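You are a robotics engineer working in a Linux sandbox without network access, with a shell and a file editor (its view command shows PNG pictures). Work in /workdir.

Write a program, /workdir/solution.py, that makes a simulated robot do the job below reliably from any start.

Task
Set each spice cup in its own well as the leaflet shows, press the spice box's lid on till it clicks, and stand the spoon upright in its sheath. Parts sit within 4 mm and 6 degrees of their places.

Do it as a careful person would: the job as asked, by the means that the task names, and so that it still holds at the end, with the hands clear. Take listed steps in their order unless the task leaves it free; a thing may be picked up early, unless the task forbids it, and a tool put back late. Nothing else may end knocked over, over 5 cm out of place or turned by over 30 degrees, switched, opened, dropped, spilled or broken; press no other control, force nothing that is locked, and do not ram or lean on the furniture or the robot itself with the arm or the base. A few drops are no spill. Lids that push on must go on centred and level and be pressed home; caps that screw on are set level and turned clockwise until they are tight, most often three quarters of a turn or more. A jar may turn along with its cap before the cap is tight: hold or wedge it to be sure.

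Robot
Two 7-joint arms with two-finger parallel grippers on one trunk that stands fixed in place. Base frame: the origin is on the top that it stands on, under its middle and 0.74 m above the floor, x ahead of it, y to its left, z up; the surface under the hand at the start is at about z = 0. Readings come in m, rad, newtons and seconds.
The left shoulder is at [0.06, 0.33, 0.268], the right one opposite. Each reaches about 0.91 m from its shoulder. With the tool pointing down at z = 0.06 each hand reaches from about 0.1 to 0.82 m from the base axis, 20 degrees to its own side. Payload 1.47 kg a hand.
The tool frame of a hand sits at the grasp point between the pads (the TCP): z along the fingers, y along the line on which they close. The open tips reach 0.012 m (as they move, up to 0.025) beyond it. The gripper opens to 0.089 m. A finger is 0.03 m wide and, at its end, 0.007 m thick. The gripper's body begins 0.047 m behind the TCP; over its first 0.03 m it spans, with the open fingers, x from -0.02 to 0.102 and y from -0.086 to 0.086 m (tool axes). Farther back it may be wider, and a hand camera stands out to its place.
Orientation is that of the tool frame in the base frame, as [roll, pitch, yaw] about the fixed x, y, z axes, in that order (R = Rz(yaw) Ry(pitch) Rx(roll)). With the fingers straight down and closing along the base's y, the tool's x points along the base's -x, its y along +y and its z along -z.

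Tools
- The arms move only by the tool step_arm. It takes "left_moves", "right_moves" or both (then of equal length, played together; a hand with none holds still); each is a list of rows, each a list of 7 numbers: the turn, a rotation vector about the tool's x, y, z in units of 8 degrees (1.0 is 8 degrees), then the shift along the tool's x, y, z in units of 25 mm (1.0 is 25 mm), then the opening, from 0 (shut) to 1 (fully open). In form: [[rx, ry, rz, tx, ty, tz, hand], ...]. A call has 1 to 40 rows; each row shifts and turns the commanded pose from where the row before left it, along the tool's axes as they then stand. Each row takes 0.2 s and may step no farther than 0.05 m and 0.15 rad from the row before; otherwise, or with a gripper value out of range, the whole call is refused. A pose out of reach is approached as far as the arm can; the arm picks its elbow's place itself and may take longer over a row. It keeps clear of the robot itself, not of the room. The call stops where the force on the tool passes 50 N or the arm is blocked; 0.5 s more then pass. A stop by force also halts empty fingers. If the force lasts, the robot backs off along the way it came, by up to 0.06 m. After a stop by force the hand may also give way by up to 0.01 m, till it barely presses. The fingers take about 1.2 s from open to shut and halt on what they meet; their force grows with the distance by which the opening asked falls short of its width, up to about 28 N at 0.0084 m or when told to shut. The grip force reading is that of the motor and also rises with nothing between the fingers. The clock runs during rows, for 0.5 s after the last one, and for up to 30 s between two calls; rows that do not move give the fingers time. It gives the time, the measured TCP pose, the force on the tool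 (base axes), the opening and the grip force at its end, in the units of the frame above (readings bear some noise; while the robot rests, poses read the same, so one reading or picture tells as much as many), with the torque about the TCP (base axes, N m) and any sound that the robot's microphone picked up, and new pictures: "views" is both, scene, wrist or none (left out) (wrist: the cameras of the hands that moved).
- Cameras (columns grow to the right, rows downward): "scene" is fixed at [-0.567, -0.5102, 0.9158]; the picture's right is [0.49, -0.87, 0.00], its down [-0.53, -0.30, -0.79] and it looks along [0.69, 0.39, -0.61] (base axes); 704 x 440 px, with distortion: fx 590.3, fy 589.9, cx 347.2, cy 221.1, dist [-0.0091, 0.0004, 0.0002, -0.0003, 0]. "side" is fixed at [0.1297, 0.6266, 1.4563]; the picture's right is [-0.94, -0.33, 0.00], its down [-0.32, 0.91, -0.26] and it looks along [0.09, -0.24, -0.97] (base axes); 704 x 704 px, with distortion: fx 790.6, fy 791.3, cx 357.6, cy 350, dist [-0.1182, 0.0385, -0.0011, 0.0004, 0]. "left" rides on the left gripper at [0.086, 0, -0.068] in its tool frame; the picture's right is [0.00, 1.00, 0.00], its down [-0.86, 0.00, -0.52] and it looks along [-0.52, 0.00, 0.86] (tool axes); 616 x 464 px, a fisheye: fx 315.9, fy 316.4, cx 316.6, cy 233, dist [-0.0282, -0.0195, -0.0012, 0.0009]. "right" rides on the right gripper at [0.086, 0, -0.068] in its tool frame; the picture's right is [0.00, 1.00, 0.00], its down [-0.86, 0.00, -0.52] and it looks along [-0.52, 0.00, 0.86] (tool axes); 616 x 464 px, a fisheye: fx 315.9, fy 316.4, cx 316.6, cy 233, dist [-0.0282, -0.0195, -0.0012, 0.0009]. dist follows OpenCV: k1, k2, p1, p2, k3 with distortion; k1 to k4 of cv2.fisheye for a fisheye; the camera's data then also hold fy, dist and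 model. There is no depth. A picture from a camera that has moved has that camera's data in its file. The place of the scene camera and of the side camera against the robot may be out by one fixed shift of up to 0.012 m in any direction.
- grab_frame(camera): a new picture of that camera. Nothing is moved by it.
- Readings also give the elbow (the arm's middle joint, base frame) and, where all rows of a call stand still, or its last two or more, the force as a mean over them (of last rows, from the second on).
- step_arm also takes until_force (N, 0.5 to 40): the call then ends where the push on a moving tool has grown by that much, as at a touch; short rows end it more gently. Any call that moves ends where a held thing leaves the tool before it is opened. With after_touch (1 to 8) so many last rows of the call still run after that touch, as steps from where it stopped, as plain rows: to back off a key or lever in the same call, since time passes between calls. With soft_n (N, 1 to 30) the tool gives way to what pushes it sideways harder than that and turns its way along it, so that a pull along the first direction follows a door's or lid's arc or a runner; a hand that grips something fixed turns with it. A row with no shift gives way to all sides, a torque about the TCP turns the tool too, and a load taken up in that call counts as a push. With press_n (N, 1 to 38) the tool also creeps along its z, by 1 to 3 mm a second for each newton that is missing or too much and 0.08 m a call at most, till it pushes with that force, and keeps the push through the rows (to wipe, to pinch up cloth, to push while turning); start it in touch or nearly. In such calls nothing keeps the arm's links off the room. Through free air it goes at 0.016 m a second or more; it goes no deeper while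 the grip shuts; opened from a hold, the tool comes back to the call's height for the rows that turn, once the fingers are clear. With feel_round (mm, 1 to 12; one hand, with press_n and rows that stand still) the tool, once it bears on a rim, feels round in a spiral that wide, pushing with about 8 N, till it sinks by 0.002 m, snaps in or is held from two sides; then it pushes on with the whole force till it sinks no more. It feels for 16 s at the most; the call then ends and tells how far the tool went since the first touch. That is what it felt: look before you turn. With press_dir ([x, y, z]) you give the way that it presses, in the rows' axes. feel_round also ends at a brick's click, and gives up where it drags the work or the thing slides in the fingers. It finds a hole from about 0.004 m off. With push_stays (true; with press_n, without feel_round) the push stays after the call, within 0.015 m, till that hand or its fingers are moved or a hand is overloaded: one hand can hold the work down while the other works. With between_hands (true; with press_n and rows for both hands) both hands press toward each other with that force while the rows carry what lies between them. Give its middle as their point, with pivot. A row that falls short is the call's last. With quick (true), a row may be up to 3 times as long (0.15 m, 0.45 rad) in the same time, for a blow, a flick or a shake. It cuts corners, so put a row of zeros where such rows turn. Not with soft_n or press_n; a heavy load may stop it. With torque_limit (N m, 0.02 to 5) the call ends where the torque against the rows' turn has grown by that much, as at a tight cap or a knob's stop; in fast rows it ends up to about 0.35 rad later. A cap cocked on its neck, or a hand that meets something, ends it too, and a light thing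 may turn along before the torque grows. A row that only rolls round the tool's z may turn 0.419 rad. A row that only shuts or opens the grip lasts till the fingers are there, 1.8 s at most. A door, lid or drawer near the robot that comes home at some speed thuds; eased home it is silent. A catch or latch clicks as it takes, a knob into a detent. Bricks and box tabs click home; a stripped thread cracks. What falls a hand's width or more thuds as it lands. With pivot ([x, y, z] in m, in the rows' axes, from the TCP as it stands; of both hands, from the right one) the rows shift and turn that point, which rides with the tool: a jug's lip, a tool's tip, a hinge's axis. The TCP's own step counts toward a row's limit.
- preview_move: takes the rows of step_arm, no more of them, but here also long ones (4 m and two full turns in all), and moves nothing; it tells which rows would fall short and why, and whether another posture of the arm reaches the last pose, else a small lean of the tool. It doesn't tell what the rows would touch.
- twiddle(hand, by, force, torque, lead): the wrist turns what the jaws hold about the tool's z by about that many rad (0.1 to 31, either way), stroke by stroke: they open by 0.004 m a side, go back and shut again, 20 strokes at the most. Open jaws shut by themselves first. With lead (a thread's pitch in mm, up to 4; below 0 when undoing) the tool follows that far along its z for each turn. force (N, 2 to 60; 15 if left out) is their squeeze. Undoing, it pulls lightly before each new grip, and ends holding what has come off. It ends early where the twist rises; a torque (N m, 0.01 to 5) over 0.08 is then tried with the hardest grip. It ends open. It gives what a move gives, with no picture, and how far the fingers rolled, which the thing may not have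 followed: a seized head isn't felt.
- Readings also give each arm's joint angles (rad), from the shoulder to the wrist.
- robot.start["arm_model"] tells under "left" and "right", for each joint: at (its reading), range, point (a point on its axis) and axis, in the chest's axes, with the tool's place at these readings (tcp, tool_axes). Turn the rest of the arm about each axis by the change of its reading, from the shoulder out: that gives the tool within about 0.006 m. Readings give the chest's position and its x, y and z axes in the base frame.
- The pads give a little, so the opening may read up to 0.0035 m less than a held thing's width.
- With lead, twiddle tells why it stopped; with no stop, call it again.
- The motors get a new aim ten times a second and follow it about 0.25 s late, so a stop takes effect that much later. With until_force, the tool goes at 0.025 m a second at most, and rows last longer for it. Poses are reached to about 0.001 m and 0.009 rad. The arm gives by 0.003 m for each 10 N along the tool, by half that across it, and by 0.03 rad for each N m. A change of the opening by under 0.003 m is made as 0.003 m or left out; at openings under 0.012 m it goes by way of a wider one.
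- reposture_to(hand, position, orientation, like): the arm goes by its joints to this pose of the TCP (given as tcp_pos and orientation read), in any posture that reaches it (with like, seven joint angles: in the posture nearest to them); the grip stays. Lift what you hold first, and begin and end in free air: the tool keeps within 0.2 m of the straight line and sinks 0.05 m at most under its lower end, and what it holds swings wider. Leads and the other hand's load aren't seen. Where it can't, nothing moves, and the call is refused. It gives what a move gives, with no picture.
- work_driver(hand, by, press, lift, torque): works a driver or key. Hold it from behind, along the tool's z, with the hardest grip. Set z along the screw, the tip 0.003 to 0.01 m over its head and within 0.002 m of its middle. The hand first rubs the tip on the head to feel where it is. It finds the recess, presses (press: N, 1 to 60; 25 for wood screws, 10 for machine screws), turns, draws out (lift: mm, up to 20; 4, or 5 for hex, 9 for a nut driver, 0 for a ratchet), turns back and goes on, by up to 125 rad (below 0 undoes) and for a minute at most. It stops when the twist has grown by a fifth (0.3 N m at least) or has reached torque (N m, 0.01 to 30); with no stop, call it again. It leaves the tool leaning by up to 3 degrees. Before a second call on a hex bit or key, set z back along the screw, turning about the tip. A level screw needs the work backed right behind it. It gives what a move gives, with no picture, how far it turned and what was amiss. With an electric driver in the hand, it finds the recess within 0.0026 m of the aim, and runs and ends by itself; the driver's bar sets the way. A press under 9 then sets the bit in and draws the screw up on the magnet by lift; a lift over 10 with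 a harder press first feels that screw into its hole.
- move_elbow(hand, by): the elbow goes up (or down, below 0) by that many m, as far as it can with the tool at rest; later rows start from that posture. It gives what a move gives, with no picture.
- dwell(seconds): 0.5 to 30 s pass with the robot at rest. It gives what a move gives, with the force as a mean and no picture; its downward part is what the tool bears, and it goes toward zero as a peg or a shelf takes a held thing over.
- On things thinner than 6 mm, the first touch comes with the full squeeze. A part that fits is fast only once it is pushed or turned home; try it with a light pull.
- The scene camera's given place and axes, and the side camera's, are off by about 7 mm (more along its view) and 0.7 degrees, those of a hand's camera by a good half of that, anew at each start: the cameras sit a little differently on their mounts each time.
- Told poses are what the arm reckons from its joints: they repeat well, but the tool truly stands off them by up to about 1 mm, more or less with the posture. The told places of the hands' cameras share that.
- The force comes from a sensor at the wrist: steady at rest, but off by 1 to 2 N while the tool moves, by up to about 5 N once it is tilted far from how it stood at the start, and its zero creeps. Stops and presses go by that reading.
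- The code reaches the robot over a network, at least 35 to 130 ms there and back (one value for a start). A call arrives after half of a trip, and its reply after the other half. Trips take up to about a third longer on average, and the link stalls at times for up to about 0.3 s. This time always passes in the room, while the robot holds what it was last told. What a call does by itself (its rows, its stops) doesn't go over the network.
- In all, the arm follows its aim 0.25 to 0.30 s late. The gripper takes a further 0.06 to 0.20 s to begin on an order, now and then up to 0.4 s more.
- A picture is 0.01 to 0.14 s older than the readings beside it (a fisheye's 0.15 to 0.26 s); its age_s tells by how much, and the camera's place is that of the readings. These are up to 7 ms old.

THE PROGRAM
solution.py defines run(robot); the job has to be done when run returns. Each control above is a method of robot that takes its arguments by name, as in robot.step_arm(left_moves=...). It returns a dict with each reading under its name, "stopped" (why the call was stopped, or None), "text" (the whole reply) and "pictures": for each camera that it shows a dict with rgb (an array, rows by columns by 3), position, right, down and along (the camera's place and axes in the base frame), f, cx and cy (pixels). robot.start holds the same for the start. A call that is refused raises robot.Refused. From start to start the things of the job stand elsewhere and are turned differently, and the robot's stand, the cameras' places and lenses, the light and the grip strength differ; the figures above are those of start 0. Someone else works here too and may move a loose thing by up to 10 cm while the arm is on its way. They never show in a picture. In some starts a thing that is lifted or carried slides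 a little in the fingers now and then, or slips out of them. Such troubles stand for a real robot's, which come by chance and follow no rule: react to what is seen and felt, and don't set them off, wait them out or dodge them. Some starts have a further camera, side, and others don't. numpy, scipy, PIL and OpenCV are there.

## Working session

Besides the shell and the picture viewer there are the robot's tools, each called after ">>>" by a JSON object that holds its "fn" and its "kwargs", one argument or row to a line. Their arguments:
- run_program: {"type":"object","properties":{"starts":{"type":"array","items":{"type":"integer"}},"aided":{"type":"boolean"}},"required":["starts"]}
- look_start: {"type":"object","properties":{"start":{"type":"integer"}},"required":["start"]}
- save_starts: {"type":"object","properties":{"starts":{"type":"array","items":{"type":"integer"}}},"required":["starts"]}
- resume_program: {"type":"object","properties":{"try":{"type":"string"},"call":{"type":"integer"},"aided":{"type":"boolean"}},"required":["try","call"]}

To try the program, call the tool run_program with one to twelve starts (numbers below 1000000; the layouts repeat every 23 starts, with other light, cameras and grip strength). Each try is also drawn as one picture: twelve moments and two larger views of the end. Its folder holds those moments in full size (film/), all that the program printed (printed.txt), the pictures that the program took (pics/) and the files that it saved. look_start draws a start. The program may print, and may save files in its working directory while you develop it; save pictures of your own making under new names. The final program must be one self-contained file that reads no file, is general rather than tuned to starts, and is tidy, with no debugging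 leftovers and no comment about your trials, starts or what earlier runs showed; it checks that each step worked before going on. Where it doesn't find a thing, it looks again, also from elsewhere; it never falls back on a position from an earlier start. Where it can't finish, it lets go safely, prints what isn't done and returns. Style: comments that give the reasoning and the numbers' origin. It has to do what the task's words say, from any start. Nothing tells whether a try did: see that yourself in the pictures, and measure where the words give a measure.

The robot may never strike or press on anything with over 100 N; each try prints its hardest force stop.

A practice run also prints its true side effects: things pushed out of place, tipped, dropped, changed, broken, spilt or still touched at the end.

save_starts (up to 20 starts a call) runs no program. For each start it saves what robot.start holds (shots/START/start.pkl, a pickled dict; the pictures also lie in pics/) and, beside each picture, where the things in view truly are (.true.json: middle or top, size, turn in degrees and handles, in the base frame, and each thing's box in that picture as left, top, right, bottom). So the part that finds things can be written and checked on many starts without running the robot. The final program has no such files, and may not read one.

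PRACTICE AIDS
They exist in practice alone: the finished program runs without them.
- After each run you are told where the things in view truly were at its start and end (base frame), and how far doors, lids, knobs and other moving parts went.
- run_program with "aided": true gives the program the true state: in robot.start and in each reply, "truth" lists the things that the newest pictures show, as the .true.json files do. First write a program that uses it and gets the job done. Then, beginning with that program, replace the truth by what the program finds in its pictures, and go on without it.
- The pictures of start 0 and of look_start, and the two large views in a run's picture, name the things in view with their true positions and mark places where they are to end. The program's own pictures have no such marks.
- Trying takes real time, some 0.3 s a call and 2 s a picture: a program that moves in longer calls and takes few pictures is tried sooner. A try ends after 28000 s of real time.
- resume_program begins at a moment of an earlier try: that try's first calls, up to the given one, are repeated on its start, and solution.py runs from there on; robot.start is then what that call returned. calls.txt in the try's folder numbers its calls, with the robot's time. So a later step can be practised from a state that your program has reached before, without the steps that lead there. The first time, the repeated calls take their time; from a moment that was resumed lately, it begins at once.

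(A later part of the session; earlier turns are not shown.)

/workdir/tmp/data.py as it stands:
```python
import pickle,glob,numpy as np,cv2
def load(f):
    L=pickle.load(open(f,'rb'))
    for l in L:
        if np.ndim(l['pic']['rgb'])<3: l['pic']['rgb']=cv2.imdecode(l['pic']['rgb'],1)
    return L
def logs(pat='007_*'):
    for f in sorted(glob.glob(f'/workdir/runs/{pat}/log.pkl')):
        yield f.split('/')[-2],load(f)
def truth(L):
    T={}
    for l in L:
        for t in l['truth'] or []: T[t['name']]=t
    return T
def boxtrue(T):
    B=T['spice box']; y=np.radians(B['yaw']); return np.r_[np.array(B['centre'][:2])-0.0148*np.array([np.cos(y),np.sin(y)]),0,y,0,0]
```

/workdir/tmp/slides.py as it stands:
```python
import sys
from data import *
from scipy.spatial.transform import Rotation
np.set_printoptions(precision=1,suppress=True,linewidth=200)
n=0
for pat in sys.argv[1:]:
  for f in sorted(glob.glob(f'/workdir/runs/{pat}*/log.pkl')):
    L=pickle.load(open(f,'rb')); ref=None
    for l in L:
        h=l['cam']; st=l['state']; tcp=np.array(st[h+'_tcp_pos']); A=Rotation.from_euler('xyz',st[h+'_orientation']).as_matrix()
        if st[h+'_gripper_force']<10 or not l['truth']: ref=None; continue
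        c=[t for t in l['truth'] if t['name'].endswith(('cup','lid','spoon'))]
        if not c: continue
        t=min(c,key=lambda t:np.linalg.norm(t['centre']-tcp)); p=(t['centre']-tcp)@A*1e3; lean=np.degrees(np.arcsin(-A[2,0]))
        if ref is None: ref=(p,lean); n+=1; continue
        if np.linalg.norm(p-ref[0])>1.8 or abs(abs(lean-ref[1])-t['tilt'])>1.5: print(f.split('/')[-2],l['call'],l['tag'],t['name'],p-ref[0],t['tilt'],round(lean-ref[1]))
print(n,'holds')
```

>>> {"fn": "run_program", "kwargs": {
  "starts": [8,9,10,11,12,13],
  "aided": true
}}

```text
start 8: the program ran to its end; ended at 491 s after 290 calls; force stops 0; side effects: none; picture: runs/015_start8/film.png
truly, at the start (base frame, m): spice box middle [0.376, 0.123, 0.02], turned -121.0 degrees; salt cup middle [0.411, 0.553, 0.021], turned 5.0 degrees; turmeric cup middle [0.281, -0.077, 0.021], turned -38.0 degrees; chilli cup middle [0.204, 0.217, 0.021], turned -134.0 degrees; cardamom cup middle [0.275, 0.443, 0.021], turned 40.0 degrees; mustard seed cup middle [0.249, 0.276, 0.021], turned -142.0 degrees; coriander cup middle [0.192, -0.112, 0.021], turned -179.0 degrees; cumin cup middle [0.236, -0.014, 0.021], turned 39.0 degrees; spice spoon middle [0.565, 0.528, 0.055], turned -169.0 degrees; spice box lid middle [0.591, 0.283, 0.027], turned -132.0 degrees; leaflet middle [0.593, -0.042, 0.133], turned -135.0 degrees; spoon stand middle [0.565, 0.528, 0.014], turned -169.0 degrees
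truly, at the end (base frame, m): spice box middle [0.376, 0.123, 0.02], turned -121.0 degrees; salt cup middle [0.385, 0.136, 0.025], turned -58.0 degrees; turmeric cup middle [0.35, 0.08, 0.025], turned -73.0 degrees; chilli cup middle [0.414, 0.079, 0.025], turned -146.0 degrees; cardamom cup middle [0.448, 0.134, 0.025], turned 11.0 degrees; mustard seed cup middle [0.418, 0.191, 0.025], turned -83.0 degrees; coriander cup middle [0.353, 0.192, 0.025], turned -114.0 degrees; cumin cup middle [0.32, 0.138, 0.025], turned 129.0 degrees; spice spoon middle [0.321, 0.031, 0.055], turned -121.0 degrees; spice box lid middle [0.384, 0.136, 0.049], turned -174.0 degrees; second socket switch middle [0.316, -0.458, 0.407], turned to -7.0 degrees (shut -7.0, open 7.0); leaflet middle [0.593, -0.042, 0.133], turned -135.0 degrees
truly, parts that move: second socket switch turns from -7 (shut) to 7 (open) degrees: -7 at the start, -7 to -7 on the way, -7 at the end
cpu 23

start 9: the program ran to its end; ended at 432 s after 255 calls; force stops 0; side effects: none; picture: runs/015_start9/film.png
truly, at the start (base frame, m): spice box middle [0.391, 0.15, 0.02], turned -141.0 degrees; salt cup middle [0.588, 0.62, 0.021], turned -104.0 degrees; turmeric cup middle [0.294, -0.067, 0.021], turned 117.0 degrees; chilli cup middle [0.12, 0.018, 0.021], turned -132.0 degrees; cardamom cup middle [0.356, 0.443, 0.021], turned 20.0 degrees; mustard seed cup middle [0.267, 0.275, 0.021], turned -89.0 degrees; coriander cup middle [0.18, 0.087, 0.021], turned 9.0 degrees; cumin cup middle [0.253, 0.008, 0.021], turned 156.0 degrees; spice spoon middle [0.476, 0.49, 0.055], turned -161.0 degrees; spice box lid middle [0.598, 0.3, 0.027], turned -135.0 degrees; leaflet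 middle [0.56, -0.043, 0.133], turned -135.0 degrees; spoon stand middle [0.476, 0.49, 0.014], turned -161.0 degrees
truly, at the end (base frame, m): spice box middle [0.391, 0.15, 0.02], turned -141.0 degrees; salt cup middle [0.402, 0.159, 0.025], turned -160.0 degrees; turmeric cup middle [0.353, 0.12, 0.025], turned 20.0 degrees; chilli cup middle [0.413, 0.094, 0.025], turned -42.0 degrees; cardamom cup middle [0.462, 0.135, 0.025], turned 38.0 degrees; mustard seed cup middle [0.452, 0.199, 0.025], turned -49.0 degrees; coriander cup middle [0.393, 0.222, 0.025], turned -10.0 degrees; cumin cup middle [0.342, 0.182, 0.025], turned 167.0 degrees; spice spoon middle [0.308, 0.083, 0.055], turned -141.0 degrees; spice box lid middle [0.402, 0.159, 0.049], turned -159.0 degrees; leaflet middle [0.56, -0.043, 0.133], turned -135.0 degrees; spoon stand middle [0.476, 0.49, 0.014], turned -161.0 degrees
cpu 22

start 10: the program ran to its end; ended at 502 s after 308 calls; force stops 0; side effects: none; picture: runs/015_start10/film.png
truly, at the start (base frame, m): spice box middle [0.345, 0.162, 0.02], turned 135.0 degrees; salt cup middle [0.394, 0.483, 0.021], turned 160.0 degrees; turmeric cup middle [0.043, 0.145, 0.021], turned -38.0 degrees; chilli cup middle [0.18, 0.055, 0.021], turned 167.0 degrees; cardamom cup middle [0.663, 0.406, 0.021], turned -48.0 degrees; mustard seed cup middle [0.087, -0.16, 0.021], turned 20.0 degrees; coriander cup middle [0.193, 0.325, 0.021], turned 70.0 degrees; cumin cup middle [0.219, -0.142, 0.021], turned 16.0 degrees; spice spoon middle [0.661, 0.501, 0.055], turned -145.0 degrees; spice box lid middle [0.55, 0.301, 0.027], turned -137.0 degrees; leaflet middle [0.557, -0.063, 0.133], turned -135.0 degrees
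truly, at the end (base frame, m): spice box middle [0.345, 0.162, 0.02], turned 135.0 degrees; salt cup middle [0.355, 0.153, 0.025], turned 104.0 degrees; turmeric cup middle [0.31, 0.197, 0.025], turned -1.0 degrees; chilli cup middle [0.293, 0.137, 0.025], turned -121.0 degrees; cardamom cup middle [0.338, 0.09, 0.025], turned -42.0 degrees; mustard seed cup middle [0.401, 0.107, 0.025], turned 107.0 degrees; coriander cup middle [0.417, 0.169, 0.025], turned 86.0 degrees; cumin cup middle [0.37, 0.214, 0.025], turned 11.0 degrees; spice spoon middle [0.27, 0.238, 0.055], turned 135.0 degrees; spice box lid middle [0.355, 0.152, 0.049], turned -165.0 degrees; second socket switch middle [0.316, -0.458, 0.407], turned to -7.0 degrees (shut -7.0, open 7.0); leaflet middle [0.557, -0.063, 0.133], turned -135.0 degrees
truly, parts that move: second socket switch turns from -7 (shut) to 7 (open) degrees: -7 at the start, -7 to -7 on the way, -7 at the end
cpu 22

start 11: the program ran to its end; ended at 508 s after 309 calls; force stops 0; side effects: none; picture: runs/015_start11/film.png
truly, at the start (base frame, m): spice box middle [0.345, 0.175, 0.02], turned -136.0 degrees; salt cup middle [0.194, 0.254, 0.021], turned 113.0 degrees; turmeric cup middle [0.103, -0.162, 0.021], turned -69.0 degrees; chilli cup middle [0.203, 0.063, 0.021], turned -76.0 degrees; cardamom cup middle [0.425, 0.356, 0.021], turned 0.0 degrees; mustard seed cup middle [0.154, -0.077, 0.021], turned 3.0 degrees; coriander cup middle [0.333, -0.056, 0.021], turned 49.0 degrees; cumin cup middle [0.132, 0.141, 0.021], turned 66.0 degrees; spice spoon middle [0.571, 0.516, 0.055], turned -167.0 degrees; spice box lid middle [0.598, 0.3, 0.027], turned -135.0 degrees; leaflet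 middle [0.577, -0.043, 0.133], turned -133.0 degrees; spoon stand middle [0.571, 0.516, 0.014], turned -167.0 degrees
truly, at the end (base frame, m): spice box middle [0.345, 0.175, 0.02], turned -136.0 degrees; salt cup middle [0.355, 0.185, 0.025], turned 118.0 degrees; turmeric cup middle [0.308, 0.141, 0.025], turned -157.0 degrees; chilli cup middle [0.371, 0.123, 0.025], turned -78.0 degrees; cardamom cup middle [0.417, 0.167, 0.025], turned -18.0 degrees; mustard seed cup middle [0.401, 0.23, 0.025], turned 37.0 degrees; coriander cup middle [0.341, 0.248, 0.025], turned 49.0 degrees; cumin cup middle [0.294, 0.202, 0.025], turned 91.0 degrees; spice spoon middle [0.268, 0.102, 0.055], turned -136.0 degrees; spice box lid middle [0.355, 0.185, 0.049], turned -158.0 degrees; leaflet middle [0.577, -0.043, 0.133], turned -133.0 degrees
truly, parts that move: second socket switch turns from -7 (shut) to 7 (open) degrees: -7 at the start, -7 to -7 on the way, -7 at the end
cpu 24 [54] MOVED in hand salt [0.0, 0.0, 0.0, 0.0, 0.0, 52.4]

start 12: the program ran to its end; ended at 541 s after 318 calls; force stops 0; side effects: none; picture: runs/015_start12/film.png
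truly, at the start (base frame, m): spice box middle [0.4, 0.14, 0.02], turned -132.0 degrees; salt cup middle [0.371, 0.473, 0.021], turned -8.0 degrees; turmeric cup middle [0.073, -0.142, 0.021], turned -1.0 degrees; chilli cup middle [0.351, -0.066, 0.021], turned -35.0 degrees; cardamom cup middle [0.197, 0.268, 0.021], turned 128.0 degrees; mustard seed cup middle [0.193, -0.029, 0.021], turned -118.0 degrees; coriander cup middle [0.144, 0.057, 0.021], turned -8.0 degrees; cumin cup middle [0.075, 0.176, 0.021], turned -11.0 degrees; spice spoon middle [0.607, 0.541, 0.055], turned -98.0 degrees; spice box lid middle [0.607, 0.298, 0.027], turned -135.0 degrees; leaflet middle [0.56, -0.069, 0.133], turned -136.0 degrees; spoon stand middle [0.607, 0.541, 0.014], turned -98.0 degrees
truly, at the end (base frame, m): spice box middle [0.4, 0.14, 0.02], turned -132.0 degrees; salt cup middle [0.41, 0.151, 0.025], turned -60.0 degrees; turmeric cup middle [0.368, 0.103, 0.025], turned -56.0 degrees; chilli cup middle [0.43, 0.09, 0.025], turned -70.0 degrees; cardamom cup middle [0.473, 0.136, 0.025], turned -37.0 degrees; mustard seed cup middle [0.453, 0.199, 0.025], turned -131.0 degrees; coriander cup middle [0.39, 0.211, 0.025], turned -65.0 degrees; cumin cup middle [0.348, 0.164, 0.025], turned 46.0 degrees; spice spoon middle [0.329, 0.062, 0.055], turned -131.0 degrees; spice box lid middle [0.41, 0.151, 0.049], turned -159.0 degrees; leaflet middle [0.56, -0.069, 0.133], turned -136.0 degrees
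truly, parts that move: second socket switch turns from -7 (shut) to 7 (open) degrees: -7 at the start, -7 to -7 on the way, -7 at the end
cpu 23 [69] Setback: the chilli is not where it was.; [74] MOVED chilli; [305] MOVED in hand spoon [-0.1, 0.0, 2.2, 0.0, 8.8, -23.8]

start 13: the program ran to its end; ended at 489 s after 287 calls; force stops 0; side effects: none; picture: runs/015_start13/film.png
truly, at the start (base frame, m): spice box middle [0.429, 0.149, 0.02], turned -119.0 degrees; salt cup middle [0.338, 0.332, 0.021], turned 162.0 degrees; turmeric cup middle [0.308, 0.011, 0.021], turned -135.0 degrees; chilli cup middle [0.175, 0.036, 0.021], turned -38.0 degrees; cardamom cup middle [0.379, 0.521, 0.021], turned -15.0 degrees; mustard seed cup middle [0.043, -0.149, 0.021], turned -165.0 degrees; coriander cup middle [0.176, 0.241, 0.021], turned -68.0 degrees; cumin cup middle [0.083, 0.054, 0.021], turned -149.0 degrees; spice spoon middle [0.504, 0.432, 0.055], turned -164.0 degrees; spice box lid middle [0.642, 0.321, 0.027], turned -140.0 degrees; leaflet middle [0.593, -0.042, 0.133], turned -135.0 degrees; spoon stand middle [0.504, 0.432, 0.014], turned -164.0 degrees
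truly, at the end (base frame, m): spice box middle [0.429, 0.149, 0.02], turned -119.0 degrees; salt cup middle [0.437, 0.162, 0.025], turned 132.0 degrees; turmeric cup middle [0.404, 0.106, 0.025], turned -50.0 degrees; chilli cup middle [0.469, 0.107, 0.025], turned 107.0 degrees; cardamom cup middle [0.501, 0.163, 0.025], turned 133.0 degrees; mustard seed cup middle [0.468, 0.218, 0.025], turned 154.0 degrees; coriander cup middle [0.404, 0.217, 0.025], turned -89.0 degrees; cumin cup middle [0.373, 0.16, 0.025], turned 147.0 degrees; spice spoon middle [0.376, 0.057, 0.055], turned -120.0 degrees; spice box lid middle [0.436, 0.162, 0.049], turned -168.0 degrees; second socket switch middle [0.316, -0.458, 0.407], turned to -7.0 degrees (shut -7.0, open 7.0); leaflet middle [0.593, -0.042, 0.133], turned -135.0 degrees
truly, parts that move: second socket switch turns from -7 (shut) to 7 (open) degrees: -7 at the start, -7 to -7 on the way, -7 at the end
cpu 23
```

```bash
cd /workdir/tmp; cat > judge.py <<'E'
import sys,re
from data import *
np.set_printoptions(precision=1,suppress=True,linewidth=200)
W={"salt":None,"chilli":1,"turmeric":0,"mustard seed":3,"cardamom":2,"cumin":5,"coriander":4}
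u=lambda a:np.array([np.cos(a),np.sin(a)])
for pat in sys.argv[1:]:
  for f in sorted(glob.glob(f'/workdir/runs/{pat}*/log.pkl')):
    L=pickle.load(open(f,'rb')); T=truth(L)
    if not T: continue
    b=boxtrue(T); d=lambda t,p:np.linalg.norm(np.array(t['centre'][:2])-p)*1e3
    cups=[(d(T[n+' cup'],b[:2]+(0 if w is None else .064*u(b[3]+w*np.pi/3))),T[n+' cup']['tilt'],T[n+' cup']['foot_top_z'][0]) for n,w in W.items()]
    l=T['spice box lid']; s=T['spice spoon']
    print(f.split('/')[-2],'cups',np.max(cups,0)*[1,1,1e3],'lid',round(d(l,b[:2]),1),l['tilt'],l['foot_top_z'][0],'spoon',round(d(s,b[:2]+.121*u(b[3])),1),s['tilt'],s['foot_top_z'][0],round((s['yaw']-np.degrees(b[3])+180)%360-180))
E
python judge.py 015; python slides.py 015; grep -h "press " ../runs/015_*/out.txt | grep -v "press_lid" | cut -c1-70;  grep -h "grain" ../runs/015_*/out.txt; python - <<'E'
import cv2
im=cv2.imread('/workdir/runs/015_start13/film.png'); print(im.shape); h=im.shape[0]
cv2.imwrite('a.png',cv2.resize(im[int(h*.55):],None,fx=.7,fy=.7,interpolation=cv2.INTER_AREA))
E
```

```text
015_start10 cups [2.1 0.  4. ] lid 0.7 0 0.022 spoon 0.9 0 0.004 0
015_start11 cups [1.6 0.  4. ] lid 0.7 0 0.022 spoon 1.0 0 0.004 0
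015_start12 cups [1.8 0.  4. ] lid 0.1 0 0.022 spoon 0.9 0 0.004 1
015_start13 cups [1.2 0.  4. ] lid 0.2 0 0.022 spoon 1.8 1 0.004 -1
015_start8 cups [1.5 0.  4. ] lid 0.5 0 0.022 spoon 1.0 1 0.004 0
015_start9 cups [2.2 0.  4. ] lid 0.6 0 0.022 spoon 0.5 0 0.004 0
015_start11 298 stand_spoon/bring_to_box/look spice spoon [-1.3  1.   0.9] 0 0
015_start12 193 seat_cup/bring_to_box/look cardamom cup [ 1.4 -1.5 -0.5] 0 0
015_start12 255 seat_cup/bring_to_box/look coriander cup [ 0.6  2.  -0. ] 0 0
015_start12 305 stand_spoon/bring_to_box/look spice spoon [ 1.9 -0.5  0. ] 1 0
015_start13 77 seat_cup/bring_to_box/look chilli cup [-0.2  2.6  0.2] 0 0
015_start13 79 seat_cup/bring_to_box/look chilli cup [0.4 2.9 0.1] 0 0
015_start13 161 seat_cup/bring_to_box/look cardamom cup [-1.3  3.1 -0.1] 1 0
015_start13 163 seat_cup/bring_to_box/look cardamom cup [-1.   3.5 -0.2] 0 0
015_start13 274 stand_spoon/bring_to_box/look spice spoon [ 1.1  2.2 -0.4] 1 0
015_start13 276 stand_spoon/bring_to_box/look spice spoon [1.5 3.  0.4] 0 0
67 holds
[276] press 20 snap [ 0.  -0.4  1.1] -0.0014000000000000123 stopped in
[278] press 20 snap [-0.5 -0.7 -0.2] -0.0015000000000000013 stopped in
[286] press 20 snap [ 0.1  0.1 -0.4] -0.0005000000000000004 stopped in
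[256] press 20 snap [ 0.3 -0.5 -0.1] -0.000800000000000009 stopped in 
[259] press 20 snap [0.4 0.6 0.6] -0.001700000000000007 stopped in row
[224] press 20 snap [ 0.2 -0.2  0.3] -0.0015000000000000013 stopped in
[54] grain 0.23 0.48
[158] grain 0.39 0.39
[160] grain 0.35 0.35
(1000, 1280, 3)
```

View /workdir/tmp/a.png

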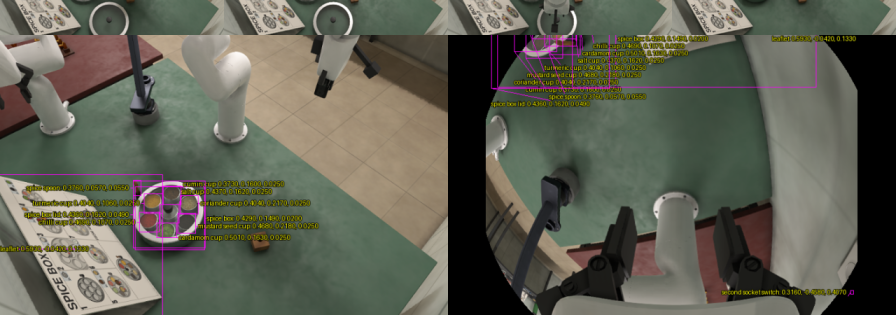

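>>> {"fn": "run_program", "kwargs": {
  "starts": [14,15,16,17,18,19,20,21,22,26,27,28],
  "aided": true
}}

```text
start 14: the program ran to its end; ended at 536 s after 304 calls; force stops 0; side effects: none; picture: runs/016_start14/film.png
truly, at the start (base frame, m): spice box middle [0.373, 0.126, 0.02], turned -137.0 degrees; salt cup middle [0.485, 0.537, 0.021], turned -108.0 degrees; turmeric cup middle [0.09, -0.161, 0.021], turned -110.0 degrees; chilli cup middle [0.251, 0.012, 0.021], turned 50.0 degrees; cardamom cup middle [0.288, 0.326, 0.021], turned -14.0 degrees; mustard seed cup middle [0.27, -0.136, 0.021], turned 45.0 degrees; coriander cup middle [0.136, 0.142, 0.021], turned 106.0 degrees; cumin cup middle [0.143, -0.076, 0.021], turned -119.0 degrees; spice spoon middle [0.623, 0.507, 0.055], turned -140.0 degrees; spice box lid middle [0.566, 0.306, 0.027], turned -140.0 degrees; leaflet middle [0.536, -0.074, 0.133], turned -136.0 degrees; spoon stand middle [0.623, 0.507, 0.014], turned -140.0 degrees
truly, at the end (base frame, m): spice box middle [0.373, 0.126, 0.02], turned -137.0 degrees; salt cup middle [0.384, 0.136, 0.025], turned -151.0 degrees; turmeric cup middle [0.338, 0.092, 0.025], turned -172.0 degrees; chilli cup middle [0.399, 0.073, 0.025], turned -128.0 degrees; cardamom cup middle [0.445, 0.118, 0.025], turned 154.0 degrees; mustard seed cup middle [0.431, 0.18, 0.025], turned 56.0 degrees; coriander cup middle [0.369, 0.198, 0.025], turned 96.0 degrees; cumin cup middle [0.323, 0.154, 0.025], turned 16.0 degrees; spice spoon middle [0.295, 0.053, 0.055], turned -137.0 degrees; spice box lid middle [0.384, 0.136, 0.049], turned -169.0 degrees; second socket switch middle [0.316, -0.458, 0.407], turned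 to -7.0 degrees (shut -7.0, open 7.0); leaflet middle [0.536, -0.074, 0.133], turned -136.0 degrees
truly, parts that move: second socket switch turns from -7 (shut) to 7 (open) degrees: -7 at the start, -7 to -7 on the way, -7 at the end
cpu 28 [133] Setback: the mustard seed is not where it was.; [139] MOVED mustard seed

start 15: the program ran to its end; ended at 524 s after 307 calls; force stops 0; side effects: none; picture: runs/016_start15/film.png
truly, at the start (base frame, m): spice box middle [0.388, 0.142, 0.02], turned -136.0 degrees; salt cup middle [0.35, 0.455, 0.021], turned -131.0 degrees; turmeric cup middle [0.105, -0.039, 0.021], turned -11.0 degrees; chilli cup middle [0.159, 0.04, 0.021], turned 5.0 degrees; cardamom cup middle [0.264, 0.325, 0.021], turned 172.0 degrees; mustard seed cup middle [0.3, -0.079, 0.021], turned 27.0 degrees; coriander cup middle [0.16, 0.235, 0.021], turned -37.0 degrees; cumin cup middle [0.156, -0.106, 0.021], turned -58.0 degrees; spice spoon middle [0.503, 0.549, 0.055], turned -168.0 degrees; spice box lid middle [0.598, 0.3, 0.027], turned -135.0 degrees; leaflet middle [0.576, -0.049, 0.133], turned -136.0 degrees; spoon stand middle [0.503, 0.549, 0.014], turned -168.0 degrees
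truly, at the end (base frame, m): spice box middle [0.388, 0.142, 0.02], turned -136.0 degrees; salt cup middle [0.399, 0.152, 0.025], turned 177.0 degrees; turmeric cup middle [0.353, 0.108, 0.025], turned 29.0 degrees; chilli cup middle [0.415, 0.09, 0.025], turned 122.0 degrees; cardamom cup middle [0.461, 0.134, 0.025], turned 158.0 degrees; mustard seed cup middle [0.446, 0.197, 0.025], turned -26.0 degrees; coriander cup middle [0.383, 0.214, 0.025], turned -68.0 degrees; cumin cup middle [0.338, 0.171, 0.025], turned 153.0 degrees; spice spoon middle [0.312, 0.067, 0.055], turned -136.0 degrees; spice box lid middle [0.399, 0.152, 0.049], turned -160.0 degrees; leaflet middle [0.576, -0.049, 0.133], turned -136.0 degrees; spoon stand middle [0.503, 0.549, 0.014], turned -168.0 degrees
cpu 27 [180] Setback: the cumin is not where it was.; [186] MOVED cumin

start 16: the program ran to its end; ended at 491 s after 293 calls; force stops 0; side effects: none; picture: runs/016_start16/film.png
truly, at the start (base frame, m): spice box middle [0.391, 0.103, 0.02], turned 135.0 degrees; salt cup middle [0.359, 0.357, 0.021], turned 127.0 degrees; turmeric cup middle [0.234, 0.184, 0.021], turned 146.0 degrees; chilli cup middle [0.225, 0.303, 0.021], turned -79.0 degrees; cardamom cup middle [0.395, 0.431, 0.021], turned -148.0 degrees; mustard seed cup middle [0.299, -0.094, 0.021], turned -135.0 degrees; coriander cup middle [0.074, 0.138, 0.021], turned 98.0 degrees; cumin cup middle [0.211, -0.043, 0.021], turned -52.0 degrees; spice spoon middle [0.687, 0.429, 0.055], turned -137.0 degrees; spice box lid middle [0.598, 0.3, 0.027], turned -135.0 degrees; leaflet middle [0.585, -0.033, 0.133], turned -134.0 degrees; spoon stand middle [0.687, 0.429, 0.014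], turned -137.0 degrees
truly, at the end (base frame, m): spice box middle [0.391, 0.103, 0.02], turned 135.0 degrees; salt cup middle [0.4, 0.092, 0.025], turned 61.0 degrees; turmeric cup middle [0.356, 0.137, 0.025], turned 112.0 degrees; chilli cup middle [0.339, 0.076, 0.025], turned -67.0 degrees; cardamom cup middle [0.384, 0.031, 0.025], turned -87.0 degrees; mustard seed cup middle [0.448, 0.047, 0.025], turned -120.0 degrees; coriander cup middle [0.463, 0.109, 0.025], turned 19.0 degrees; cumin cup middle [0.418, 0.154, 0.025], turned -65.0 degrees; spice spoon middle [0.315, 0.18, 0.055], turned 135.0 degrees; spice box lid middle [0.401, 0.093, 0.049], turned -177.0 degrees; second socket switch middle [0.316, -0.458, 0.407], turned to -7.0 degrees (shut -7.0, open 7.0); leaflet middle [0.585, -0.033, 0.133], turned -134.0 degrees
truly, parts that move: second socket switch turns from -7 (shut) to 7 (open) degrees: -7 at the start, -7 to -7 on the way, -7 at the end
cpu 27

start 17: the program ran to its end; ended at 508 s after 300 calls; force stops 0; side effects: none; picture: runs/016_start17/film.png
truly, at the start (base frame, m): spice box middle [0.371, 0.145, 0.02], turned 143.0 degrees; salt cup middle [0.411, 0.455, 0.021], turned 119.0 degrees; turmeric cup middle [0.214, -0.101, 0.021], turned 94.0 degrees; chilli cup middle [0.239, -0.015, 0.021], turned 137.0 degrees; cardamom cup middle [0.46, 0.569, 0.021], turned -117.0 degrees; mustard seed cup middle [0.268, 0.313, 0.021], turned 38.0 degrees; coriander cup middle [0.163, 0.249, 0.021], turned 50.0 degrees; cumin cup middle [0.075, 0.147, 0.021], turned -135.0 degrees; spice spoon middle [0.626, 0.497, 0.055], turned -152.0 degrees; spice box lid middle [0.598, 0.3, 0.027],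 turned -135.0 degrees; leaflet middle [0.579, -0.037, 0.133], turned -137.0 degrees; spoon stand middle [0.626, 0.497, 0.014], turned -152.0 degrees
truly, at the end (base frame, m): spice box middle [0.371, 0.145, 0.02], turned 143.0 degrees; salt cup middle [0.383, 0.136, 0.025], turned 68.0 degrees; turmeric cup middle [0.332, 0.174, 0.025], turned 154.0 degrees; chilli cup middle [0.324, 0.111, 0.025], turned 111.0 degrees; cardamom cup middle [0.375, 0.073, 0.025], turned -72.0 degrees; mustard seed cup middle [0.434, 0.097, 0.025], turned -21.0 degrees; coriander cup middle [0.442, 0.161, 0.025], turned 109.0 degrees; cumin cup middle [0.39, 0.2, 0.025], turned -163.0 degrees; spice spoon middle [0.286, 0.209, 0.055], turned 143.0 degrees; spice box lid middle [0.383, 0.136, 0.049], turned -163.0 degrees; second socket switch middle [0.316, -0.458, 0.407], turned to -7.0 degrees (shut -7.0, open 7.0); leaflet middle [0.579, -0.037, 0.133], turned -137.0 degrees
truly, parts that move: second socket switch turns from -7 (shut) to 7 (open) degrees: -7 at the start, -7 to -7 on the way, -7 at the end
cpu 28 [114] Setback: the mustard seed is not where it was.; [120] MOVED mustard seed

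start 18: the program ran to its end; ended at 350 s after 203 calls; force stops 0; side effects: none; picture: runs/016_start18/film.png
truly, at the start (base frame, m): spice box middle [0.334, 0.082, 0.02], turned -46.0 degrees; salt cup middle [0.523, 0.573, 0.021], turned -62.0 degrees; turmeric cup middle [0.104, -0.036, 0.021], turned -9.0 degrees; chilli cup middle [0.078, 0.079, 0.021], turned 128.0 degrees; cardamom cup middle [0.322, 0.34, 0.021], turned -113.0 degrees; mustard seed cup middle [0.025, -0.131, 0.021], turned 120.0 degrees; coriander cup middle [0.194, -0.125, 0.021], turned -11.0 degrees; cumin cup middle [0.206, 0.211, 0.021], turned -56.0 degrees; spice spoon middle [0.602, 0.396, 0.055], turned -162.0 degrees; spice box lid middle [0.527, 0.229, 0.027], turned -140.0 degrees; leaflet middle [0.581, -0.042, 0.133], turned -134.0 degrees; spoon stand middle [0.602, 0.396, 0.014], turned -162.0 degrees
truly, at the end (base frame, m): spice box middle [0.334, 0.082, 0.02], turned -46.0 degrees; salt cup middle [0.324, 0.092, 0.025], turned -132.0 degrees; turmeric cup middle [0.368, 0.047, 0.025], turned 128.0 degrees; chilli cup middle [0.384, 0.108, 0.025], turned 99.0 degrees; cardamom cup middle [0.322, 0.34, 0.021], turned -113.0 degrees; mustard seed cup middle [0.025, -0.131, 0.021], turned 120.0 degrees; coriander cup middle [0.194, -0.125, 0.021], turned -11.0 degrees; cumin cup middle [0.206, 0.211, 0.021], turned -56.0 degrees; spice spoon middle [0.602, 0.396, 0.055], turned -162.0 degrees; spice box lid middle [0.527, 0.229, 0.027], turned -140.0 degrees; leaflet middle [0.581, -0.042, 0.133], turned -134.0 degrees
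cpu 24 [72] Setback: the chilli is not where it was.; [79] MOVED chilli; [89] Setback: a finger met something at the chilli.; [106] MOVED in hand chilli [0.0, 0.0, -2.0, 0.0, 0.0, 78.5]; [128] Setback: the turmeric slipped out of the fingers.; [136] MOVED turmeric

start 19: the program ran to its end; ended at 561 s after 336 calls; force stops 0; side effects: none; picture: runs/016_start19/film.png
truly, at the start (base frame, m): spice box middle [0.398, 0.132, 0.02], turned -147.0 degrees; salt cup middle [0.213, 0.42, 0.021], turned -138.0 degrees; turmeric cup middle [0.046, -0.096, 0.021], turned -156.0 degrees; chilli cup middle [0.13, 0.046, 0.021], turned 58.0 degrees; cardamom cup middle [0.447, 0.393, 0.021], turned 107.0 degrees; mustard seed cup middle [0.2, 0.223, 0.021], turned 131.0 degrees; coriander cup middle [0.233, -0.037, 0.021], turned -19.0 degrees; cumin cup middle [0.123, -0.175, 0.021], turned -70.0 degrees; spice spoon middle [0.604, 0.516, 0.055], turned -166.0 degrees; spice box lid middle [0.598, 0.3, 0.027], turned -135.0 degrees; leaflet middle [0.594, -0.026, 0.133], turned -137.0 degrees; spoon stand middle [0.604, 0.516, 0.014], turned -166.0 degrees
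truly, at the end (base frame, m): spice box middle [0.398, 0.132, 0.02], turned -147.0 degrees; salt cup middle [0.409, 0.139, 0.025], turned 153.0 degrees; turmeric cup middle [0.357, 0.105, 0.025], turned -108.0 degrees; chilli cup middle [0.413, 0.075, 0.025], turned 139.0 degrees; cardamom cup middle [0.467, 0.111, 0.025], turned 72.0 degrees; mustard seed cup middle [0.464, 0.175, 0.025], turned -146.0 degrees; coriander cup middle [0.407, 0.205, 0.025], turned 13.0 degrees; cumin cup middle [0.353, 0.169, 0.025], turned -10.0 degrees; spice spoon middle [0.308, 0.075, 0.055], turned -147.0 degrees; spice box lid middle [0.41, 0.14, 0.049], turned -172.0 degrees; second socket switch middle [0.316, -0.458, 0.407], turned to -7.0 degrees (shut -7.0, open 7.0); leaflet middle [0.594, -0.026, 0.133], turned -137.0 degrees
truly, parts that move: second socket switch turns from -7 (shut) to 7 (open) degrees: -7 at the start, -7 to -7 on the way, -7 at the end
cpu 29 [136] Setback: the mustard seed is not where it was.; [142] MOVED mustard seed; [280] Setback: the lid slipped out of the fingers.

start 20: the program ran to its end; ended at 502 s after 276 calls; force stops 0; side effects: none; picture: runs/016_start20/film.png
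truly, at the start (base frame, m): spice box middle [0.405, 0.141, 0.02], turned 124.0 degrees; salt cup middle [0.376, 0.408, 0.021], turned -50.0 degrees; turmeric cup middle [0.103, -0.128, 0.021], turned -94.0 degrees; chilli cup middle [0.145, 0.118, 0.021], turned 29.0 degrees; cardamom cup middle [0.308, 0.52, 0.021], turned 110.0 degrees; mustard seed cup middle [0.321, 0.336, 0.021], turned -170.0 degrees; coriander cup middle [0.119, -0.022, 0.021], turned -18.0 degrees; cumin cup middle [0.249, 0.051, 0.021], turned -70.0 degrees; spice spoon middle [0.713, 0.454, 0.055], turned -130.0 degrees; spice box lid middle [0.614, 0.291, 0.027], turned -133.0 degrees; leaflet middle [0.593, -0.042, 0.133], turned -135.0 degrees
truly, at the end (base frame, m): spice box middle [0.405, 0.141, 0.02], turned 124.0 degrees; salt cup middle [0.413, 0.129, 0.025], turned -103.0 degrees; turmeric cup middle [0.377, 0.181, 0.025], turned 117.0 degrees; chilli cup middle [0.349, 0.125, 0.025], turned 69.0 degrees; cardamom cup middle [0.384, 0.072, 0.025], turned -46.0 degrees; mustard seed cup middle [0.448, 0.075, 0.025], turned -60.0 degrees; coriander cup middle [0.477, 0.133, 0.025], turned 180.0 degrees; cumin cup middle [0.442, 0.186, 0.025], turned 30.0 degrees; spice spoon middle [0.346, 0.229, 0.055], turned 123.0 degrees; spice box lid middle [0.413, 0.128, 0.049], turned -173.0 degrees; second socket switch middle [0.316, -0.458, 0.407], turned to -7.0 degrees (shut -7.0, open 7.0); leaflet middle [0.593, -0.042, 0.133], turned -135.0 degrees
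truly, parts that move: second socket switch turns from -7 (shut) to 7 (open) degrees: -7 at the start, -7 to -7 on the way, -7 at the end
cpu 27 [234] MOVED in hand lid [-0.8, 0.3, 2.4, 0.0, 1.7, 0.7]

start 21: the program ran to its end; ended at 785 s after 452 calls; force stops 0; side effects: none; picture: runs/016_start21/film.png
truly, at the start (base frame, m): spice box middle [0.378, 0.135, 0.02], turned 135.0 degrees; salt cup middle [0.452, 0.518, 0.021], turned -161.0 degrees; turmeric cup middle [0.024, -0.196, 0.021], turned 174.0 degrees; chilli cup middle [0.257, -0.116, 0.021], turned 155.0 degrees; cardamom cup middle [0.203, 0.352, 0.021], turned 94.0 degrees; mustard seed cup middle [0.171, 0.183, 0.021], turned -16.0 degrees; coriander cup middle [0.162, -0.057, 0.021], turned 120.0 degrees; cumin cup middle [0.183, 0.065, 0.021], turned -123.0 degrees; spice spoon middle [0.602, 0.475, 0.055], turned -159.0 degrees; spice box lid middle [0.561, 0.278, 0.027], turned -131.0 degrees; leaflet middle [0.647, 0.028, 0.133], turned -135.0 degrees; spoon stand middle [0.602, 0.475, 0.014], turned -159.0 degrees
truly, at the end (base frame, m): spice box middle [0.378, 0.135, 0.02], turned 135.0 degrees; salt cup middle [0.389, 0.124, 0.025], turned 142.0 degrees; turmeric cup middle [0.343, 0.17, 0.025], turned -170.0 degrees; chilli cup middle [0.327, 0.109, 0.025], turned 136.0 degrees; cardamom cup middle [0.203, 0.352, 0.021], turned 94.0 degrees; mustard seed cup middle [0.327, 0.386, 0.026], turned -11.0 degrees; coriander cup middle [0.162, -0.057, 0.021], turned 120.0 degrees; cumin cup middle [0.183, 0.065, 0.021], turned -123.0 degrees; spice spoon middle [0.602, 0.475, 0.055], turned -159.0 degrees; spice box lid middle [0.561, 0.278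, 0.027], turned -131.0 degrees; second socket switch middle [0.316, -0.458, 0.407], turned to -7.0 degrees (shut -7.0, open 7.0)
truly, parts that move: second socket switch turns from -7 (shut) to 7 (open) degrees: -7 at the start, -7 to -7 on the way, -7 at the end
cpu 91 [115] Setback: the turmeric slipped out of the fingers.; [124] MOVED turmeric; [180] Setback: the mustard seed slipped out of the fingers.; [235] Setback: the mustard seed is not found.; [289] Setback: the mustard seed is not found.; [343] Setback: the mustard seed is not found.

start 22: the program ran to its end; ended at 491 s after 274 calls; force stops 0; side effects: none; picture: runs/016_start22/film.png
truly, at the start (base frame, m): spice box middle [0.414, 0.12, 0.02], turned -122.0 degrees; salt cup middle [0.509, 0.508, 0.021], turned -143.0 degrees; turmeric cup middle [0.157, -0.112, 0.021], turned 53.0 degrees; chilli cup middle [0.305, -0.144, 0.021], turned 166.0 degrees; cardamom cup middle [0.708, 0.454, 0.021], turned -41.0 degrees; mustard seed cup middle [0.215, 0.003, 0.021], turned -152.0 degrees; coriander cup middle [0.178, 0.083, 0.021], turned 144.0 degrees; cumin cup middle [0.152, 0.272, 0.021], turned 38.0 degrees; spice spoon middle [0.602, 0.503, 0.055], turned -134.0 degrees; spice box lid middle [0.598, 0.301, 0.027], turned -135.0 degrees; leaflet middle [0.593, -0.042, 0.133], turned -135.0 degrees
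truly, at the end (base frame, m): spice box middle [0.414, 0.12, 0.02], turned -122.0 degrees; salt cup middle [0.422, 0.133, 0.025], turned 47.0 degrees; turmeric cup middle [0.388, 0.078, 0.025], turned 28.0 degrees; chilli cup middle [0.453, 0.076, 0.025], turned 174.0 degrees; cardamom cup middle [0.486, 0.13, 0.025], turned 128.0 degrees; mustard seed cup middle [0.457, 0.186, 0.025], turned -42.0 degrees; coriander cup middle [0.392, 0.19, 0.025], turned 145.0 degrees; cumin cup middle [0.358, 0.135, 0.025], turned 52.0 degrees; spice spoon middle [0.357, 0.03, 0.055], turned -122.0 degrees; spice box lid middle [0.422, 0.132, 0.049], turned -171.0 degrees; leaflet middle [0.593, -0.042, 0.133], turned -135.0 degrees
cpu 27

start 26: the program ran to its end; ended at 502 s after 283 calls; force stops 0; side effects: none; picture: runs/016_start26/film.png
truly, at the start (base frame, m): spice box middle [0.391, 0.157, 0.02], turned -136.0 degrees; salt cup middle [0.661, 0.573, 0.021], turned -11.0 degrees; turmeric cup middle [0.16, -0.003, 0.021], turned 152.0 degrees; chilli cup middle [0.179, 0.094, 0.021], turned 69.0 degrees; cardamom cup middle [0.263, 0.268, 0.021], turned -120.0 degrees; mustard seed cup middle [0.247, -0.089, 0.021], turned 174.0 degrees; coriander cup middle [0.098, 0.149, 0.021], turned -41.0 degrees; cumin cup middle [0.301, -0.006, 0.021], turned -53.0 degrees; spice spoon middle [0.713, 0.437, 0.055], turned -164.0 degrees; spice box lid middle [0.598, 0.301, 0.027], turned -135.0 degrees; leaflet middle [0.653, 0.035, 0.133], turned -135.0 degrees
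truly, at the end (base frame, m): spice box middle [0.391, 0.157, 0.02], turned -136.0 degrees; salt cup middle [0.403, 0.167, 0.025], turned -58.0 degrees; turmeric cup middle [0.356, 0.124, 0.025], turned 126.0 degrees; chilli cup middle [0.418, 0.104, 0.025], turned 69.0 degrees; cardamom cup middle [0.464, 0.149, 0.025], turned -117.0 degrees; mustard seed cup middle [0.449, 0.212, 0.025], turned 176.0 degrees; coriander cup middle [0.388, 0.23, 0.025], turned -40.0 degrees; cumin cup middle [0.34, 0.185, 0.025], turned 24.0 degrees; spice spoon middle [0.314, 0.085, 0.055], turned -136.0 degrees; spice box lid middle [0.402, 0.167, 0.049], turned 173.0 degrees
cpu 27 [164] Setback: the cumin slipped out of the fingers.

start 27: the program ran to its end; ended at 508 s after 292 calls; force stops 0; side effects: none; picture: runs/016_start27/film.png
truly, at the start (base frame, m): spice box middle [0.419, 0.134, 0.02], turned -148.0 degrees; salt cup middle [0.582, 0.248, 0.021], turned -61.0 degrees; turmeric cup middle [0.292, -0.037, 0.021], turned -145.0 degrees; chilli cup middle [0.2, 0.051, 0.021], turned -128.0 degrees; cardamom cup middle [0.423, 0.408, 0.021], turned -73.0 degrees; mustard seed cup middle [0.25, 0.268, 0.021], turned -124.0 degrees; coriander cup middle [0.12, 0.159, 0.021], turned 42.0 degrees; cumin cup middle [0.141, -0.084, 0.021], turned -109.0 degrees; spice spoon middle [0.475, 0.542, 0.055], turned -103.0 degrees; spice box lid middle [0.708, 0.368, 0.027], turned -125.0 degrees; leaflet middle [0.593, -0.042, 0.133], turned -135.0 degrees; spoon stand middle [0.475, 0.542, 0.014], turned -103.0 degrees
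truly, at the end (base frame, m): spice box middle [0.419, 0.134, 0.02], turned -148.0 degrees; salt cup middle [0.43, 0.142, 0.025], turned -124.0 degrees; turmeric cup middle [0.377, 0.107, 0.025], turned -178.0 degrees; chilli cup middle [0.432, 0.077, 0.025], turned 16.0 degrees; cardamom cup middle [0.489, 0.112, 0.025], turned -112.0 degrees; mustard seed cup middle [0.485, 0.176, 0.025], turned -70.0 degrees; coriander cup middle [0.429, 0.205, 0.025], turned 23.0 degrees; cumin cup middle [0.375, 0.172, 0.025], turned 17.0 degrees; spice spoon middle [0.328, 0.077, 0.055], turned -148.0 degrees; spice box lid middle [0.431, 0.142, 0.049], turned -170.0 degrees; spoon stand middle [0.475, 0.542, 0.014], turned -103.0 degrees; leaflet middle [0.593, -0.042, 0.133], turned -135.0 degrees
cpu 26

start 28: the program ran to its end; ended at 456 s after 264 calls; force stops 0; side effects: none; picture: runs/016_start28/film.png
truly, at the start (base frame, m): spice box middle [0.419, 0.118, 0.02], turned -138.0 degrees; salt cup middle [0.527, 0.517, 0.021], turned 85.0 degrees; turmeric cup middle [0.203, 0.071, 0.021], turned -65.0 degrees; chilli cup middle [0.398, 0.373, 0.021], turned -124.0 degrees; cardamom cup middle [0.274, 0.458, 0.021], turned 152.0 degrees; mustard seed cup middle [0.327, -0.075, 0.021], turned -25.0 degrees; coriander cup middle [0.314, 0.261, 0.021], turned -140.0 degrees; cumin cup middle [0.233, 0.161, 0.021], turned -144.0 degrees; spice spoon middle [0.602, 0.48, 0.055], turned -116.0 degrees; spice box lid middle [0.716, 0.353, 0.027], turned 128.0 degrees; leaflet middle [0.593, -0.042, 0.133], turned -135.0 degrees; spoon stand middle [0.602, 0.48, 0.014], turned -116.0 degrees
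truly, at the end (base frame, m): spice box middle [0.419, 0.118, 0.02], turned -138.0 degrees; salt cup middle [0.43, 0.128, 0.025], turned -70.0 degrees; turmeric cup middle [0.382, 0.085, 0.025], turned 24.0 degrees; chilli cup middle [0.444, 0.065, 0.025], turned -31.0 degrees; cardamom cup middle [0.491, 0.108, 0.025], turned 103.0 degrees; mustard seed cup middle [0.478, 0.17, 0.025], turned -94.0 degrees; coriander cup middle [0.417, 0.19, 0.025], turned 158.0 degrees; cumin cup middle [0.368, 0.147, 0.025], turned -133.0 degrees; spice spoon middle [0.339, 0.046, 0.055], turned -138.0 degrees; spice box lid middle [0.43, 0.128, 0.049], turned 82.0 degrees; second socket switch middle [0.316, -0.458, 0.407], turned to -7.0 degrees (shut -7.0, open 7.0); leaflet middle [0.593, -0.042, 0.133], turned -135.0 degrees
truly, parts that move: second socket switch turns from -7 (shut) to 7 (open) degrees: -7 at the start, -7 to -7 on the way, -7 at the end
cpu 27 [160] Setback: the cumin is not where it was.; [165] MOVED cumin
```

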